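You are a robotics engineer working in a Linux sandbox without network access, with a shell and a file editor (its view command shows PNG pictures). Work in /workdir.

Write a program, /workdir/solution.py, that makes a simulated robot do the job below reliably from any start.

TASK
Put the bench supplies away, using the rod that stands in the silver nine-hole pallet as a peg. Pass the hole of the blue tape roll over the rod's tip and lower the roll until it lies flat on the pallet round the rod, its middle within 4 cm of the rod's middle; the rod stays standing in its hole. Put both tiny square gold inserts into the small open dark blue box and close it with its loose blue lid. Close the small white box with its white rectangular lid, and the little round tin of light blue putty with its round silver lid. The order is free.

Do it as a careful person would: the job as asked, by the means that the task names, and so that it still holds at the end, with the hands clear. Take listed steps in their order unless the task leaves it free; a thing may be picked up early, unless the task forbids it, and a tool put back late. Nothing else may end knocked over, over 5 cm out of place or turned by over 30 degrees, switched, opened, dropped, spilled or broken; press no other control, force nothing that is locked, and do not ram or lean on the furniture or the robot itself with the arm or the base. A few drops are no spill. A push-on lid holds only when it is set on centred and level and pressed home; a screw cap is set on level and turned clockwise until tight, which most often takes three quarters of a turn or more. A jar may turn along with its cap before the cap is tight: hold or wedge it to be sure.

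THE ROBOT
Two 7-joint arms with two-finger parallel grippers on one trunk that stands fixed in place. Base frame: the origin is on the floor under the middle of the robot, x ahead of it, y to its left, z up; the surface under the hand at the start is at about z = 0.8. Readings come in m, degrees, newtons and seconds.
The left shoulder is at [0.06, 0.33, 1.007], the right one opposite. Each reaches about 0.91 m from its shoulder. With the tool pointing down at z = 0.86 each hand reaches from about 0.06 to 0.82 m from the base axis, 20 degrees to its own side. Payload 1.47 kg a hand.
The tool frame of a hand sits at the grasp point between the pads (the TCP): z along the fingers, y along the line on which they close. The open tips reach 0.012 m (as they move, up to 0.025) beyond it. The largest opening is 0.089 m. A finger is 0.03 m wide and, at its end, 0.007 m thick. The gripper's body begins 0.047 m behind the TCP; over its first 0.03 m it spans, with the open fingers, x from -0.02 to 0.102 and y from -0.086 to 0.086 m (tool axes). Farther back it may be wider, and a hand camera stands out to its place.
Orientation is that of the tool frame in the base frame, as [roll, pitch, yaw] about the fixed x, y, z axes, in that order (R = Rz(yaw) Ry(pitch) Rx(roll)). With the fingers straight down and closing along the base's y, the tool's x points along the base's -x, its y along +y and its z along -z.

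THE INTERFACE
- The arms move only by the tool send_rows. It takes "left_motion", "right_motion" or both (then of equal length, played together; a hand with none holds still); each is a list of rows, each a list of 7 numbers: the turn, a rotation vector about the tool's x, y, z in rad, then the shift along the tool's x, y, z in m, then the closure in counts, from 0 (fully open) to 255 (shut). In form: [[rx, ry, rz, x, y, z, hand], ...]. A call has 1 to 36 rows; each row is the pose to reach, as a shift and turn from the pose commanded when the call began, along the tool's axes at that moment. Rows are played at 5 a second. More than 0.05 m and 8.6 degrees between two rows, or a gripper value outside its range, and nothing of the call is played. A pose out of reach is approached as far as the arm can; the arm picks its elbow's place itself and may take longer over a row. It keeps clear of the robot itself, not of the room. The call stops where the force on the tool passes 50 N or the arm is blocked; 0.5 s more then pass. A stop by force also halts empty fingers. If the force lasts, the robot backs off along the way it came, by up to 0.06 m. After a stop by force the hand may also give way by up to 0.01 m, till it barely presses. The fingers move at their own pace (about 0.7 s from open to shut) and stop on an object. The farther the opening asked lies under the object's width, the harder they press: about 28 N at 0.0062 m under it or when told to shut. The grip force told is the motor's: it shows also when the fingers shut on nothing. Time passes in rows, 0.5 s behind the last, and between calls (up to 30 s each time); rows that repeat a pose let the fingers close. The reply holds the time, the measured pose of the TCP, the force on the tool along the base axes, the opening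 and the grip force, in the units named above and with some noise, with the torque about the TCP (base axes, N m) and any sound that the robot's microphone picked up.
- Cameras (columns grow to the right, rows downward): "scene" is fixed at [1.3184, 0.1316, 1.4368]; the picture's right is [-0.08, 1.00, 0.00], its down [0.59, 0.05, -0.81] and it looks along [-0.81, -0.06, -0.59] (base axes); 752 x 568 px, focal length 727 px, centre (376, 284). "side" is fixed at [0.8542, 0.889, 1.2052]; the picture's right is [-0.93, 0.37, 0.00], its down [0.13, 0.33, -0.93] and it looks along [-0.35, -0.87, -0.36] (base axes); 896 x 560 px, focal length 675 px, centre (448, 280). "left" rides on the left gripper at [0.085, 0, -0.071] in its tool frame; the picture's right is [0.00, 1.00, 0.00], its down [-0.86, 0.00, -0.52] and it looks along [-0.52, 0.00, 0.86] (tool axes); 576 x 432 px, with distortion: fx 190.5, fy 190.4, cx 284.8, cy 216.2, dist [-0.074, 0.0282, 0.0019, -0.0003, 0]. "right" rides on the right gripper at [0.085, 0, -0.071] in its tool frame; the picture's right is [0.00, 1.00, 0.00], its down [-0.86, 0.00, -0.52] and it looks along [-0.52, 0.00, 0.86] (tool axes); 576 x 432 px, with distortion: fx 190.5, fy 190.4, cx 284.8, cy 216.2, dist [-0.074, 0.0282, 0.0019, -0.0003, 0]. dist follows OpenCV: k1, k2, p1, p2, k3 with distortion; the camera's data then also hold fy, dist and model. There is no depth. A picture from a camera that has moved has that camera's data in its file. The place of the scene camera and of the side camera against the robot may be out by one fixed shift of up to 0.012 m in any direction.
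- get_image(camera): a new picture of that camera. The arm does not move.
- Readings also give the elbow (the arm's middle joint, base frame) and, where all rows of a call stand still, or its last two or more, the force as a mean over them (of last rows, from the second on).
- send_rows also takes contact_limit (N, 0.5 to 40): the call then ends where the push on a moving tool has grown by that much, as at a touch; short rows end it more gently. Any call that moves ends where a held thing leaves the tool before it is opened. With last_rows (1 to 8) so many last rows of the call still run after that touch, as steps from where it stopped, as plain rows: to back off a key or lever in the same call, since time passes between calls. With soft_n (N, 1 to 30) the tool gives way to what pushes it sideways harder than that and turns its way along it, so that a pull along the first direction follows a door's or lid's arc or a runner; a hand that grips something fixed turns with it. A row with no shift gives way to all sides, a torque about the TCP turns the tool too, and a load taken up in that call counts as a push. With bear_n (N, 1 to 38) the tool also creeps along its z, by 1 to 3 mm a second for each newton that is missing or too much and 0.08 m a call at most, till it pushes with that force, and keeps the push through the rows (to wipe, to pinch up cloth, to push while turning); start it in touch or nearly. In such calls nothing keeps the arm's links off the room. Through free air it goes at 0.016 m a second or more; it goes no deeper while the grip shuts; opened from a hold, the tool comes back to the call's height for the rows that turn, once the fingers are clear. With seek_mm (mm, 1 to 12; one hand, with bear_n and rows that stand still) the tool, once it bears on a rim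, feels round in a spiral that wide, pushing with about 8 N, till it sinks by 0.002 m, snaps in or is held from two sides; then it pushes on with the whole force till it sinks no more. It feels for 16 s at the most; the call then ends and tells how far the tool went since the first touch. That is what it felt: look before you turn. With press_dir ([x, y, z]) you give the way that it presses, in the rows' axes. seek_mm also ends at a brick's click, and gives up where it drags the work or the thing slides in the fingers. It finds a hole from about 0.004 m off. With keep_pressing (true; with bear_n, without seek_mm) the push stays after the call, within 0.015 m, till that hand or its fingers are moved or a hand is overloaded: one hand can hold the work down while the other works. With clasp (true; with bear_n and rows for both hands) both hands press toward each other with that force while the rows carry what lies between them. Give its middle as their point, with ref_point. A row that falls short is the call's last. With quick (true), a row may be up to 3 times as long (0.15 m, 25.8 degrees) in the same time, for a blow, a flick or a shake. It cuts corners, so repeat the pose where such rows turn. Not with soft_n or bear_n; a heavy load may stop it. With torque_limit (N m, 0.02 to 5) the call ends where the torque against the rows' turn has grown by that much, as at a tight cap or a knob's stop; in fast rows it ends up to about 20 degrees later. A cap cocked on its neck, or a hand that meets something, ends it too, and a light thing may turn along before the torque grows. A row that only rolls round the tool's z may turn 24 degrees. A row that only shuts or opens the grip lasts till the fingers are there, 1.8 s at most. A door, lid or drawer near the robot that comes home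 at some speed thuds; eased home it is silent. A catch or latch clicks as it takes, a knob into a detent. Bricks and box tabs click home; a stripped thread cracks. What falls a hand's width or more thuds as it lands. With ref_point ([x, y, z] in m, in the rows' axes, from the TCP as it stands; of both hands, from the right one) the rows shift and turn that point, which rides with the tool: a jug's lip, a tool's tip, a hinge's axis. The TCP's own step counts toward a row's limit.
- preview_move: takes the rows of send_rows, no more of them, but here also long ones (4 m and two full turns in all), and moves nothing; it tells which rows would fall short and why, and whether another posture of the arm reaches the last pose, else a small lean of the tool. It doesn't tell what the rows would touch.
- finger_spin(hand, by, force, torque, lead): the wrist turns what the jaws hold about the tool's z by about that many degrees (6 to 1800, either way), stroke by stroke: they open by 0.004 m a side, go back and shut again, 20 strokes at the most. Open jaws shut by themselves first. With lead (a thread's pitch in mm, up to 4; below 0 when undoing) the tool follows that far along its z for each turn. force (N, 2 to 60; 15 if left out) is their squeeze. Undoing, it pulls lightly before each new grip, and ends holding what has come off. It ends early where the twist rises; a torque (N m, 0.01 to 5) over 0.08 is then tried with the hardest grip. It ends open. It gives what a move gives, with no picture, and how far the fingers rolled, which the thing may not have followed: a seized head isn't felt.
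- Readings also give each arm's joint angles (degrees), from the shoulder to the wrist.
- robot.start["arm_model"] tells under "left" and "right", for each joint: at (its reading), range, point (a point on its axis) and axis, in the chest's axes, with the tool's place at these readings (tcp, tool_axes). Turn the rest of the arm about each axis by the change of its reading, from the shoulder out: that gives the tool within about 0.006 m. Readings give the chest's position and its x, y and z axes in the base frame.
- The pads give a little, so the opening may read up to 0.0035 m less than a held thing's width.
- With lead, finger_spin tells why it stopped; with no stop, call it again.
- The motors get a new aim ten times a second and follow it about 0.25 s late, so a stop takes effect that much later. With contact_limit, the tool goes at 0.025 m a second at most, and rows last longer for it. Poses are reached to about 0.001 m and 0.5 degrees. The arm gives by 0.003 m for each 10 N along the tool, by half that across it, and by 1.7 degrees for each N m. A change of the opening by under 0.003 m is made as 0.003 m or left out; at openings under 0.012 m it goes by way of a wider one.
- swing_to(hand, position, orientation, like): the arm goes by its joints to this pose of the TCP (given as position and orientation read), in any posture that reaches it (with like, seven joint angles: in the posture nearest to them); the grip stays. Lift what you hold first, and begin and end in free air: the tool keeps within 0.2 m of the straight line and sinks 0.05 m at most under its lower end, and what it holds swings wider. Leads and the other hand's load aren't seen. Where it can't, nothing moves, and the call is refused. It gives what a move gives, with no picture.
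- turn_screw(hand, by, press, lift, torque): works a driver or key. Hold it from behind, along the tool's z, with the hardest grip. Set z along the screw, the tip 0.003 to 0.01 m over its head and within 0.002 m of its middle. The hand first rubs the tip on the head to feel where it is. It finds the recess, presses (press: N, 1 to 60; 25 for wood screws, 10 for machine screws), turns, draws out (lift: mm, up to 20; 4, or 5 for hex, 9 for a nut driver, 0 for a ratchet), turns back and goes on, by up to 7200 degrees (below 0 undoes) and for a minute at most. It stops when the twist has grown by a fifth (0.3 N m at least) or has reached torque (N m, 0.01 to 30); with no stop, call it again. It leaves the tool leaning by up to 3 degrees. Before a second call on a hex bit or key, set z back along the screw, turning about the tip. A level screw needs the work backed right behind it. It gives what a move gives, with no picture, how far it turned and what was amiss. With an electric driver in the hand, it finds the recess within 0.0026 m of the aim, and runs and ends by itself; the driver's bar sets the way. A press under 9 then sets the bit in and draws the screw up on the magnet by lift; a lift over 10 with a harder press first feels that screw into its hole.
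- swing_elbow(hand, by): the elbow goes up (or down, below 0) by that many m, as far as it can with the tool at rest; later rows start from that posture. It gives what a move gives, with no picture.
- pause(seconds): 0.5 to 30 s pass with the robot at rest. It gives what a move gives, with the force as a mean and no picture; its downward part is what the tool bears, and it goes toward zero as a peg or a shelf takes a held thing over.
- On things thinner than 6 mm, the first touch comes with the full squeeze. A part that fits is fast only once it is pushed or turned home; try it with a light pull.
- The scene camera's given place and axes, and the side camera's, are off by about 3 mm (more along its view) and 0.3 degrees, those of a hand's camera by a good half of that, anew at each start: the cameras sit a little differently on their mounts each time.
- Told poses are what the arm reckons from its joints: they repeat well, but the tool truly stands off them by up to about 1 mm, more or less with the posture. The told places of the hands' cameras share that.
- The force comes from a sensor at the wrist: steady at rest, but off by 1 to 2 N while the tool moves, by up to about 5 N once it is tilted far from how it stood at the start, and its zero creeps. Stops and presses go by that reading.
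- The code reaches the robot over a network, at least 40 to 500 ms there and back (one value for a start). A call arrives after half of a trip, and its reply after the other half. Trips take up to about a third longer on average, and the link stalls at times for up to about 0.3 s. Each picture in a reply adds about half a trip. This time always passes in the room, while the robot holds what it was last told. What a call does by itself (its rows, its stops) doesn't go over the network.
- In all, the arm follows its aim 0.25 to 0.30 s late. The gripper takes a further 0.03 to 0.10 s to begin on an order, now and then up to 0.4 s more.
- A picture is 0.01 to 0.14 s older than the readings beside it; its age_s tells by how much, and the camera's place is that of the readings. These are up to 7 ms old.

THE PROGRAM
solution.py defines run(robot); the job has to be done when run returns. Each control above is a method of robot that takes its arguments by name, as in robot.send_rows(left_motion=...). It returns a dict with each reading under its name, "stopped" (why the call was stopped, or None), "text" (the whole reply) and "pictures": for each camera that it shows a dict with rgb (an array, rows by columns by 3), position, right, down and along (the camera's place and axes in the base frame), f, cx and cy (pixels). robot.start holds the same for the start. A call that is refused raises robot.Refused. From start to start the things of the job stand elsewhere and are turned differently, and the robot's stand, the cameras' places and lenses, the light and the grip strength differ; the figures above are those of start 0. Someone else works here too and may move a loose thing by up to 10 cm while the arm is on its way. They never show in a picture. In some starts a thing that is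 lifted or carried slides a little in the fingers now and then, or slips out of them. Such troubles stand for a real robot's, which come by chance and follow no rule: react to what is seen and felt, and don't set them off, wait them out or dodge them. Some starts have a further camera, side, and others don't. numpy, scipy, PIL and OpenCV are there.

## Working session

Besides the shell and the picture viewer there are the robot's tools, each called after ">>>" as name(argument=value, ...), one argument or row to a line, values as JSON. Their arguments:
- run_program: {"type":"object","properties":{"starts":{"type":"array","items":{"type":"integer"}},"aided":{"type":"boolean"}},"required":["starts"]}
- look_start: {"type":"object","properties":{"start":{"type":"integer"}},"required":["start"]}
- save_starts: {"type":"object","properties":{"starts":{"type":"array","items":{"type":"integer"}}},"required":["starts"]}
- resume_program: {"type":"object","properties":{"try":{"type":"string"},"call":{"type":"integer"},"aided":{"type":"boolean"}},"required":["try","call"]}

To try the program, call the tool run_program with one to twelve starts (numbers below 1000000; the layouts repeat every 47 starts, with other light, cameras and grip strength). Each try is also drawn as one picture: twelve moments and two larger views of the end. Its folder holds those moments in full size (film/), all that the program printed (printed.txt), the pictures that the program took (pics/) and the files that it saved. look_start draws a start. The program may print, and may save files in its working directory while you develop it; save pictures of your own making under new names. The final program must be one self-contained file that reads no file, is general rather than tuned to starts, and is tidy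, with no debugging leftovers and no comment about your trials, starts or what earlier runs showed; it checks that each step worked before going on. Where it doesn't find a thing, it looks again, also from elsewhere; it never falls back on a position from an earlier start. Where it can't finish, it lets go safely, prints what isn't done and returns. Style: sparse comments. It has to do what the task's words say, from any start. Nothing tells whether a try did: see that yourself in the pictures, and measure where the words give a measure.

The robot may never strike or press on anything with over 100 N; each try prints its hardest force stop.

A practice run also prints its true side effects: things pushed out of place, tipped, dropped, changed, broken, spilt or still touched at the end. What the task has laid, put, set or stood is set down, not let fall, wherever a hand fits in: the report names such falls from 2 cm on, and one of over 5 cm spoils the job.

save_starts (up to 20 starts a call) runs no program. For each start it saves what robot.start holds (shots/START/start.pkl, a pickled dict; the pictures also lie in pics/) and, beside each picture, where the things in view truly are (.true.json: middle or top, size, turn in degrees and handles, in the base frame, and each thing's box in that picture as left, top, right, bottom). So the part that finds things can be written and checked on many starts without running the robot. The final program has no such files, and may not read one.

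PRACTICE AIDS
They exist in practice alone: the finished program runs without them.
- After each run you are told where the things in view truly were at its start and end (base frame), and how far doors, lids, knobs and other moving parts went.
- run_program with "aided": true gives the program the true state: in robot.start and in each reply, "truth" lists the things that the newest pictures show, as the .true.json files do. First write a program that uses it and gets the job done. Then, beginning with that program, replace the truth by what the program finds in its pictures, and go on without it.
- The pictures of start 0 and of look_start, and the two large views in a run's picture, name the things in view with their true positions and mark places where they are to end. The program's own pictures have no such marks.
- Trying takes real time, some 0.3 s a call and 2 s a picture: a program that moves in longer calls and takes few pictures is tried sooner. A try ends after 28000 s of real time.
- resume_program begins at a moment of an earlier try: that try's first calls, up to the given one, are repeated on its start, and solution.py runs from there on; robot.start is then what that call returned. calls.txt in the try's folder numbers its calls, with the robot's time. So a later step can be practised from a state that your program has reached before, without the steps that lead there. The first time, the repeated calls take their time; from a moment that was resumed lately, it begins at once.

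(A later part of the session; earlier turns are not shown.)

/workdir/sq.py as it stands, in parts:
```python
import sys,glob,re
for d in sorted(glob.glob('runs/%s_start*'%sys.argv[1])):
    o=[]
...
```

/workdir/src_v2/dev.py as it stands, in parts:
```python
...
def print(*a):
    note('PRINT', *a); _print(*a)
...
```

>>> run_program(
  starts=[31,32,33,34,35,36],
  aided=false,
)

```text
start 31: the program ran to its end; ended at 449 s after 267 calls; force stops 0; side effects: none; picture: runs/029_start31/film.png
truly, at the start (base frame, m): masking tape middle [0.652, -0.087, 0.812], turned -134.0 degrees; aluminium rod pallet middle [0.405, -0.186, 0.833], turned 33.0 degrees; square carbide insert middle [0.633, 0.33, 0.802], turned -18.0 degrees; insert box middle [0.551, 0.227, 0.823], turned 59.0 degrees; square carbide insert middle [0.52, 0.126, 0.802], turned 145.0 degrees; label box middle [0.546, 0.055, 0.822], turned 122.0 degrees; putty tin middle [0.563, 0.138, 0.806], turned -113.0 degrees; carbide rod blank middle [0.397, -0.241, 0.894], turned 33.0 degrees; putty tin lid middle [0.37, -0.008, 0.803], turned 180.0 degrees; insert box lid middle [0.37, 0.252, 0.806], turned 180.0 degrees; label box lid middle [0.37, 0.122, 0.806], turned 180.0 degrees; felt oiling block middle [0.39, 0.45, 0.812], turned -165.0 degrees
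truly, at the end (base frame, m): masking tape middle [0.382, -0.233, 0.877], turned -172.0 degrees; aluminium rod pallet middle [0.405, -0.186, 0.833], turned 33.0 degrees; square carbide insert middle [0.551, 0.227, 0.809], turned -87.0 degrees; insert box middle [0.552, 0.227, 0.823], turned 59.0 degrees; square carbide insert middle [0.55, 0.226, 0.804], turned 170.0 degrees; label box middle [0.548, 0.054, 0.822], turned 121.0 degrees; putty tin middle [0.561, 0.136, 0.806], turned -115.0 degrees; carbide rod blank middle [0.397, -0.241, 0.894], turned 33.0 degrees; ruby tipped master pin middle [0.38, -0.43, 0.852], turned 180.0 degrees; master pin stand middle [0.38, -0.43, 0.82], turned 180.0 degrees; insert box lid middle [0.552, 0.227, 0.843], turned -121.0 degrees; machine hatch door middle [0.39, -0.596, 1.366], slid to 0.0 (shut 0.0, open 0.37); felt oiling block middle [0.39, 0.45, 0.812], turned -165.0 degrees; putty tin lid middle [0.561, 0.136, 0.81], turned -35.0 degrees; bench brush middle [0.617, 0.547, 0.822], turned -160.0 degrees; rubber stamp middle [0.4, 0.6, 0.839], turned -100.0 degrees
truly, parts that move: machine hatch door slides from 0 (shut) to 370 (open) mm: 0 at the start, 0 to 0 on the way, 0 at the end
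tin lid: it slipped from the fingers
tin lid: it slipped from the fingers
second insert: it slipped from the fingers
All is put away.

start 32: the program ran to its end; ended at 299 s after 184 calls; force stops 0; side effects: none; picture: runs/029_start32/film.png
truly, at the start (base frame, m): masking tape middle [0.741, -0.125, 0.812], turned 170.0 degrees; aluminium rod pallet middle [0.744, -0.311, 0.833], turned -90.0 degrees; square carbide insert middle [0.781, 0.226, 0.802], turned 95.0 degrees; insert box middle [0.642, 0.375, 0.823], turned -109.0 degrees; square carbide insert middle [0.651, 0.028, 0.802], turned 144.0 degrees; label box middle [0.63, 0.073, 0.822], turned -105.0 degrees; putty tin middle [0.528, 0.036, 0.806], turned 118.0 degrees; putty tin lid middle [0.47, -0.067, 0.803], turned 180.0 degrees; insert box lid middle [0.47, 0.193, 0.806], turned 180.0 degrees; label box lid middle [0.47, 0.063, 0.806], turned 180.0 degrees; felt oiling block middle [0.49, 0.5, 0.812], turned -165.0 degrees; ruby tipped master pin middle [0.48, -0.38, 0.852], turned 180.0 degrees; master pin stand middle [0.48, -0.38, 0.82], turned 180.0 degrees; carbide rod blank middle [0.702, -0.273, 0.894], turned -90.0 degrees
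truly, at the end (base frame, m): masking tape middle [0.694, -0.291, 0.877], turned 149.0 degrees; aluminium rod pallet middle [0.744, -0.311, 0.833], turned -90.0 degrees; square carbide insert middle [0.63, 0.37, 0.804], turned 76.0 degrees; insert box middle [0.644, 0.373, 0.823], turned -109.0 degrees; square carbide insert middle [0.643, 0.367, 0.804], turned -98.0 degrees; label box middle [0.631, 0.072, 0.822], turned -105.0 degrees; putty tin middle [0.53, 0.038, 0.806], turned 113.0 degrees; ruby tipped master pin middle [0.48, -0.38, 0.852], turned 180.0 degrees; machine hatch door middle [0.49, -0.546, 1.366], slid to 0.0 (shut 0.0, open 0.37); master pin stand middle [0.48, -0.38, 0.82], turned 180.0 degrees; insert box lid middle [0.644, 0.373, 0.843], turned -109.0 degrees; felt oiling block middle [0.49, 0.5, 0.812], turned -165.0 degrees; carbide rod blank middle [0.702, -0.273, 0.894], turned -90.0 degrees; label box lid middle [0.631, 0.072, 0.84], turned 76.0 degrees
truly, parts that move: machine hatch door slides from 0 (shut) to 370 (open) mm: 0 at the start, 0 to 0 on the way, 0 at the end; spare key turns from 0 (shut) to 360 (open) degrees: 0 at the start, 0 to 0 on the way, 0 at the end; measure start button slides from 0 (shut) to 3 (open) mm: -0 at the start, -0 to -0 on the way, -0 at the end; mode switch turns from 0 (shut) to 60 (open) degrees: 0 at the start, 0 to 0 on the way, 0 at the end; log-in key turns from 0 (shut) to 90 (open) degrees: 90 at the start, 90 to 90 on the way, 90 at the end
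All is put away.

start 33: the program ran to its end; ended at 316 s after 191 calls; force stops 0; side effects: none; picture: runs/029_start33/film.png
truly, at the start (base frame, m): masking tape middle [0.603, 0.049, 0.812], turned 43.0 degrees; aluminium rod pallet middle [0.488, -0.266, 0.833], turned 39.0 degrees; square carbide insert middle [0.8, 0.229, 0.802], turned 31.0 degrees; insert box middle [0.652, 0.233, 0.823], turned 168.0 degrees; square carbide insert middle [0.747, 0.237, 0.802], turned -97.0 degrees; label box middle [0.583, 0.171, 0.822], turned 54.0 degrees; putty tin middle [0.566, -0.082, 0.806], turned 88.0 degrees; putty tin lid middle [0.42, -0.095, 0.803], turned 180.0 degrees; insert box lid middle [0.42, 0.165, 0.806], turned 180.0 degrees; label box lid middle [0.42, 0.035, 0.806], turned 180.0 degrees; carbide rod blank middle [0.486, -0.322, 0.894], turned 39.0 degrees; felt oiling block middle [0.44, 0.4, 0.812], turned -165.0 degrees; rubber stamp middle [0.45, 0.55, 0.839], turned -100.0 degrees; bench brush middle [0.667, 0.497, 0.822], turned -160.0 degrees
truly, at the end (base frame, m): masking tape middle [0.47, -0.315, 0.877], turned 3.0 degrees; aluminium rod pallet middle [0.488, -0.266, 0.833], turned 39.0 degrees; square carbide insert middle [0.656, 0.223, 0.804], turned -34.0 degrees; insert box middle [0.653, 0.232, 0.823], turned 168.0 degrees; square carbide insert middle [0.655, 0.24, 0.804], turned -38.0 degrees; label box middle [0.584, 0.171, 0.822], turned 55.0 degrees; putty tin middle [0.568, -0.081, 0.806], turned 86.0 degrees; carbide rod blank middle [0.486, -0.322, 0.894], turned 39.0 degrees; ruby tipped master pin middle [0.43, -0.48, 0.852], turned 180.0 degrees; felt oiling block middle [0.44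, 0.4, 0.812], turned -165.0 degrees; master pin stand middle [0.43, -0.48, 0.82], turned 180.0 degrees; label box lid middle [0.584, 0.171, 0.84], turned -125.0 degrees; rubber stamp middle [0.45, 0.55, 0.839], turned -100.0 degrees; insert box lid middle [0.653, 0.232, 0.843], turned 168.0 degrees; machine hatch door middle [0.44, -0.646, 1.366], slid to 0.0 (shut 0.0, open 0.37); bench brush middle [0.667, 0.497, 0.822], turned -160.0 degrees
truly, parts that move: machine hatch door slides from 0 (shut) to 370 (open) mm: 0 at the start, 0 to 0 on the way, 0 at the end; demagnetiser lid turns from 0 (shut) to 105 (open) degrees: -0 at the start, -0 to -0 on the way, -0 at the end
All is put away.

start 34: the program ran to its end; ended at 334 s after 190 calls; force stops 0; side effects: none; picture: runs/029_start34/film.png
truly, at the start (base frame, m): masking tape middle [0.685, -0.083, 0.812], turned 47.0 degrees; aluminium rod pallet middle [0.685, -0.41, 0.833], turned -56.0 degrees; square carbide insert middle [0.551, 0.273, 0.802], turned 172.0 degrees; insert box middle [0.715, 0.146, 0.823], turned 56.0 degrees; square carbide insert middle [0.72, 0.034, 0.802], turned -159.0 degrees; label box middle [0.485, -0.012, 0.822], turned -48.0 degrees; putty tin middle [0.597, -0.233, 0.806], turned 66.0 degrees; putty tin lid middle [0.42, -0.188, 0.803], turned 180.0 degrees; insert box lid middle [0.42, 0.072, 0.806], turned 180.0 degrees; label box lid middle [0.42, -0.058, 0.806], turned 180.0 degrees; felt oiling block middle [0.44, 0.4, 0.812], turned -165.0 degrees; carbide rod blank middle [0.629, -0.403, 0.894], turned -56.0 degrees; ruby tipped master pin middle [0.43, -0.48, 0.852], turned 180.0 degrees; master pin stand middle [0.43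, -0.48, 0.82], turned 180.0 degrees; rubber stamp middle [0.45, 0.55, 0.839], turned -100.0 degrees; bench brush middle [0.667, 0.497, 0.822], turned -160.0 degrees
truly, at the end (base frame, m): masking tape middle [0.639, -0.388, 0.877], turned -51.0 degrees; aluminium rod pallet middle [0.685, -0.41, 0.833], turned -56.0 degrees; square carbide insert middle [0.719, 0.143, 0.804], turned -130.0 degrees; insert box middle [0.714, 0.148, 0.823], turned 57.0 degrees; square carbide insert middle [0.706, 0.141, 0.808], turned -114.0 degrees; label box middle [0.486, -0.013, 0.822], turned -48.0 degrees; putty tin middle [0.596, -0.234, 0.806], turned 66.0 degrees; ruby tipped master pin middle [0.43, -0.48, 0.852], turned 180.0 degrees; carbide rod blank middle [0.629, -0.403, 0.894], turned -56.0 degrees; felt oiling block middle [0.44, 0.4, 0.812], turned -165.0 degrees; master pin stand middle [0.43, -0.48, 0.82], turned 180.0 degrees; putty tin lid middle [0.596, -0.234, 0.81], turned -176.0 degrees; machine hatch door middle [0.44, -0.646, 1.366], slid to 0.0 (shut 0.0, open 0.37); bench brush middle [0.667, 0.497, 0.822], turned -160.0 degrees; label box lid middle [0.486, -0.013, 0.84], turned 133.0 degrees
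truly, parts that move: machine hatch door slides from 0 (shut) to 370 (open) mm: 0 at the start, 0 to 0 on the way, 0 at the end; reset button slides from 0 (shut) to 4 (open) mm: -0 at the start, -0 to -0 on the way, -0 at the end; spare key turns from 0 (shut) to 360 (open) degrees: 0 at the start, 0 to 0 on the way, 0 at the end; log-in key turns from 0 (shut) to 90 (open) degrees: 90 at the start, 90 to 90 on the way, 90 at the end; measure start button slides from 0 (shut) to 3 (open) mm: -0 at the start, -0 to -0 on the way, -0 at the end; station power selector turns from 0 (shut) to 60 (open) degrees: 60 at the start, 60 to 60 on the way, 60 at the end
All is put away.

start 35: the program ran to its end; ended at 300 s after 177 calls; force stops 0; side effects: none; picture: runs/029_start35/film.png
truly, at the start (base frame, m): masking tape middle [0.657, -0.015, 0.812], turned 176.0 degrees; aluminium rod pallet middle [0.654, -0.226, 0.833], turned 44.0 degrees; square carbide insert middle [0.697, 0.177, 0.802], turned 11.0 degrees; insert box middle [0.601, 0.133, 0.823], turned -73.0 degrees; square carbide insert middle [0.802, 0.166, 0.802], turned 62.0 degrees; label box middle [0.756, 0.26, 0.822], turned -41.0 degrees; putty tin middle [0.628, 0.264, 0.806], turned 15.0 degrees; machine hatch door middle [0.49, -0.596, 1.366], slid to 0.0 (shut 0.0, open 0.37); chuck jaw middle [0.45, -0.757, 1.145], slid to -0.0 (shut 0.0, open 0.003); measuring spindle middle [0.45, -0.77, 1.124], turned to 0.0 degrees (shut 0.0, open 360.0); ruby tipped master pin middle [0.48, -0.43, 0.852], turned 180.0 degrees; label box lid middle [0.47, 0.228, 0.806], turned 180.0 degrees; insert box lid middle [0.47, 0.358, 0.806], turned 180.0 degrees; master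 pin stand middle [0.48, -0.43, 0.82], turned 180.0 degrees; putty tin lid middle [0.47, 0.098, 0.803], turned 180.0 degrees; felt oiling block middle [0.49, 0.45, 0.812], turned -165.0 degrees
truly, at the end (base frame, m): masking tape middle [0.641, -0.276, 0.877], turned 135.0 degrees; aluminium rod pallet middle [0.654, -0.226, 0.833], turned 44.0 degrees; square carbide insert middle [0.583, 0.133, 0.808], turned 150.0 degrees; insert box middle [0.601, 0.132, 0.823], turned -73.0 degrees; square carbide insert middle [0.6, 0.134, 0.804], turned 49.0 degrees; label box middle [0.757, 0.266, 0.822], turned -41.0 degrees; putty tin middle [0.63, 0.265, 0.806], turned 14.0 degrees; ruby tipped master pin middle [0.48, -0.43, 0.852], turned 180.0 degrees; master pin stand middle [0.48, -0.43, 0.82], turned 180.0 degrees; carbide rod blank middle [0.657, -0.282, 0.894], turned 44.0 degrees; machine hatch door middle [0.49, -0.596, 1.366], slid to 0.0 (shut 0.0, open 0.37); felt oiling block middle [0.49, 0.45, 0.812], turned -165.0 degrees; putty tin lid middle [0.63, 0.265, 0.81], turned -164.0 degrees; insert box lid middle [0.601, 0.132, 0.843], turned 107.0 degrees; chuck jaw middle [0.45, -0.757, 1.145], slid to -0.0 (shut 0.0, open 0.003); measuring spindle middle [0.45, -0.77, 1.124], turned to 0.0 degrees (shut 0.0, open 360.0)
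truly, parts that move: machine hatch door slides from 0 (shut) to 370 (open) mm: 0 at the start, 0 to 0 on the way, 0 at the end; chuck jaw slides from 0 (shut) to 3 (open) mm: -0 at the start, -0 to -0 on the way, -0 at the end; measuring spindle turns from 0 (shut) to 360 (open) degrees: 0 at the start, 0 to 0 on the way, 0 at the end
All is put away.

start 36: the program ran to its end; ended at 304 s after 178 calls; force stops 0; side effects: none; picture: runs/029_start36/film.png
truly, at the start (base frame, m): masking tape middle [0.742, -0.021, 0.812], turned -149.0 degrees; aluminium rod pallet middle [0.729, -0.25, 0.833], turned -140.0 degrees; square carbide insert middle [0.718, 0.094, 0.802], turned -126.0 degrees; insert box middle [0.495, 0.365, 0.823], turned -4.0 degrees; square carbide insert middle [0.571, 0.048, 0.802], turned 105.0 degrees; label box middle [0.785, 0.134, 0.822], turned 75.0 degrees; putty tin middle [0.62, 0.008, 0.806], turned 18.0 degrees; insert box lid middle [0.502, 0.23, 0.806], turned 180.0 degrees; label box lid middle [0.502, 0.1, 0.806], turned 180.0 degrees; putty tin lid middle [0.502, -0.03, 0.803], turned 180.0 degrees; felt oiling block middle [0.49, 0.5, 0.812], turned -165.0 degrees; ruby tipped master pin middle [0.48, -0.38, 0.852], turned 180.0 degrees; master pin stand middle [0.48, -0.38, 0.82], turned 180.0 degrees; carbide rod blank middle [0.73, -0.194, 0.894], turned -140.0 degrees
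truly, at the end (base frame, m): masking tape middle [0.721, -0.205, 0.877], turned -151.0 degrees; aluminium rod pallet middle [0.729, -0.25, 0.833], turned -140.0 degrees; square carbide insert middle [0.5, 0.351, 0.804], turned 178.0 degrees; insert box middle [0.494, 0.365, 0.823], turned -4.0 degrees; square carbide insert middle [0.5, 0.368, 0.804], turned 88.0 degrees; label box middle [0.785, 0.133, 0.822], turned 75.0 degrees; putty tin middle [0.621, 0.007, 0.806], turned 19.0 degrees; ruby tipped master pin middle [0.48, -0.38, 0.852], turned 180.0 degrees; insert box lid middle [0.494, 0.365, 0.843], turned 176.0 degrees; machine hatch door middle [0.49, -0.546, 1.366], slid to 0.0 (shut 0.0, open 0.37); master pin stand middle [0.48, -0.38, 0.82], turned 180.0 degrees; felt oiling block middle [0.49, 0.5, 0.812], turned -165.0 degrees; chuck jaw middle [0.45, -0.707, 1.145], slid to -0.0 (shut 0.0, open 0.003); measuring spindle middle [0.45, -0.72, 1.124], turned to 0.0 degrees (shut 0.0, open 360.0); carbide rod blank middle [0.73, -0.194, 0.894], turned -140.0 degrees
truly, parts that move: machine hatch door slides from 0 (shut) to 370 (open) mm: 0 at the start, 0 to 0 on the way, 0 at the end; chuck jaw slides from 0 (shut) to 3 (open) mm: -0 at the start, -0 to -0 on the way, -0 at the end; measuring spindle turns from 0 (shut) to 360 (open) degrees: 0 at the start, 0 to 0 on the way, 0 at the end; spare key turns from 0 (shut) to 360 (open) degrees: 0 at the start, 0 to 0 on the way, 0 at the end
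All is put away.
```

```bash
cd /workdir && cat > ends.py <<'E'
import sys,glob,cv2,numpy as np
T=[]
for d in sorted(glob.glob('runs/%s_start*'%sys.argv[1]))[int(sys.argv[2]):int(sys.argv[3])]:
    im=cv2.imread(sorted(glob.glob(d+'/film/*.png'))[-1]); print(d,im.shape)
    h,w=im.shape[:2]; c=im[int(h*.28):,:int(w*.8)]
    c=cv2.resize(c,(660,int(660*c.shape[0]/c.shape[1])),interpolation=cv2.INTER_CUBIC)
    o=np.zeros((450,660,3),np.uint8); o[:min(450,len(c))]=c[:450]
    cv2.putText(o,d[9:],(5,20),0,.7,(0,255,255),2); T.append(o)
if len(T)%2: T.append(0*T[0])
cv2.imwrite('v/a.png',np.vstack([np.hstack(T[k:k+2]) for k in range(0,len(T),2)]))
E
python3 ends.py 029 0 6
```

```text
runs/029_start31 (400, 640, 3)
runs/029_start32 (400, 640, 3)
runs/029_start33 (400, 640, 3)
runs/029_start34 (400, 640, 3)
runs/029_start35 (400, 640, 3)
runs/029_start36 (400, 640, 3)
```

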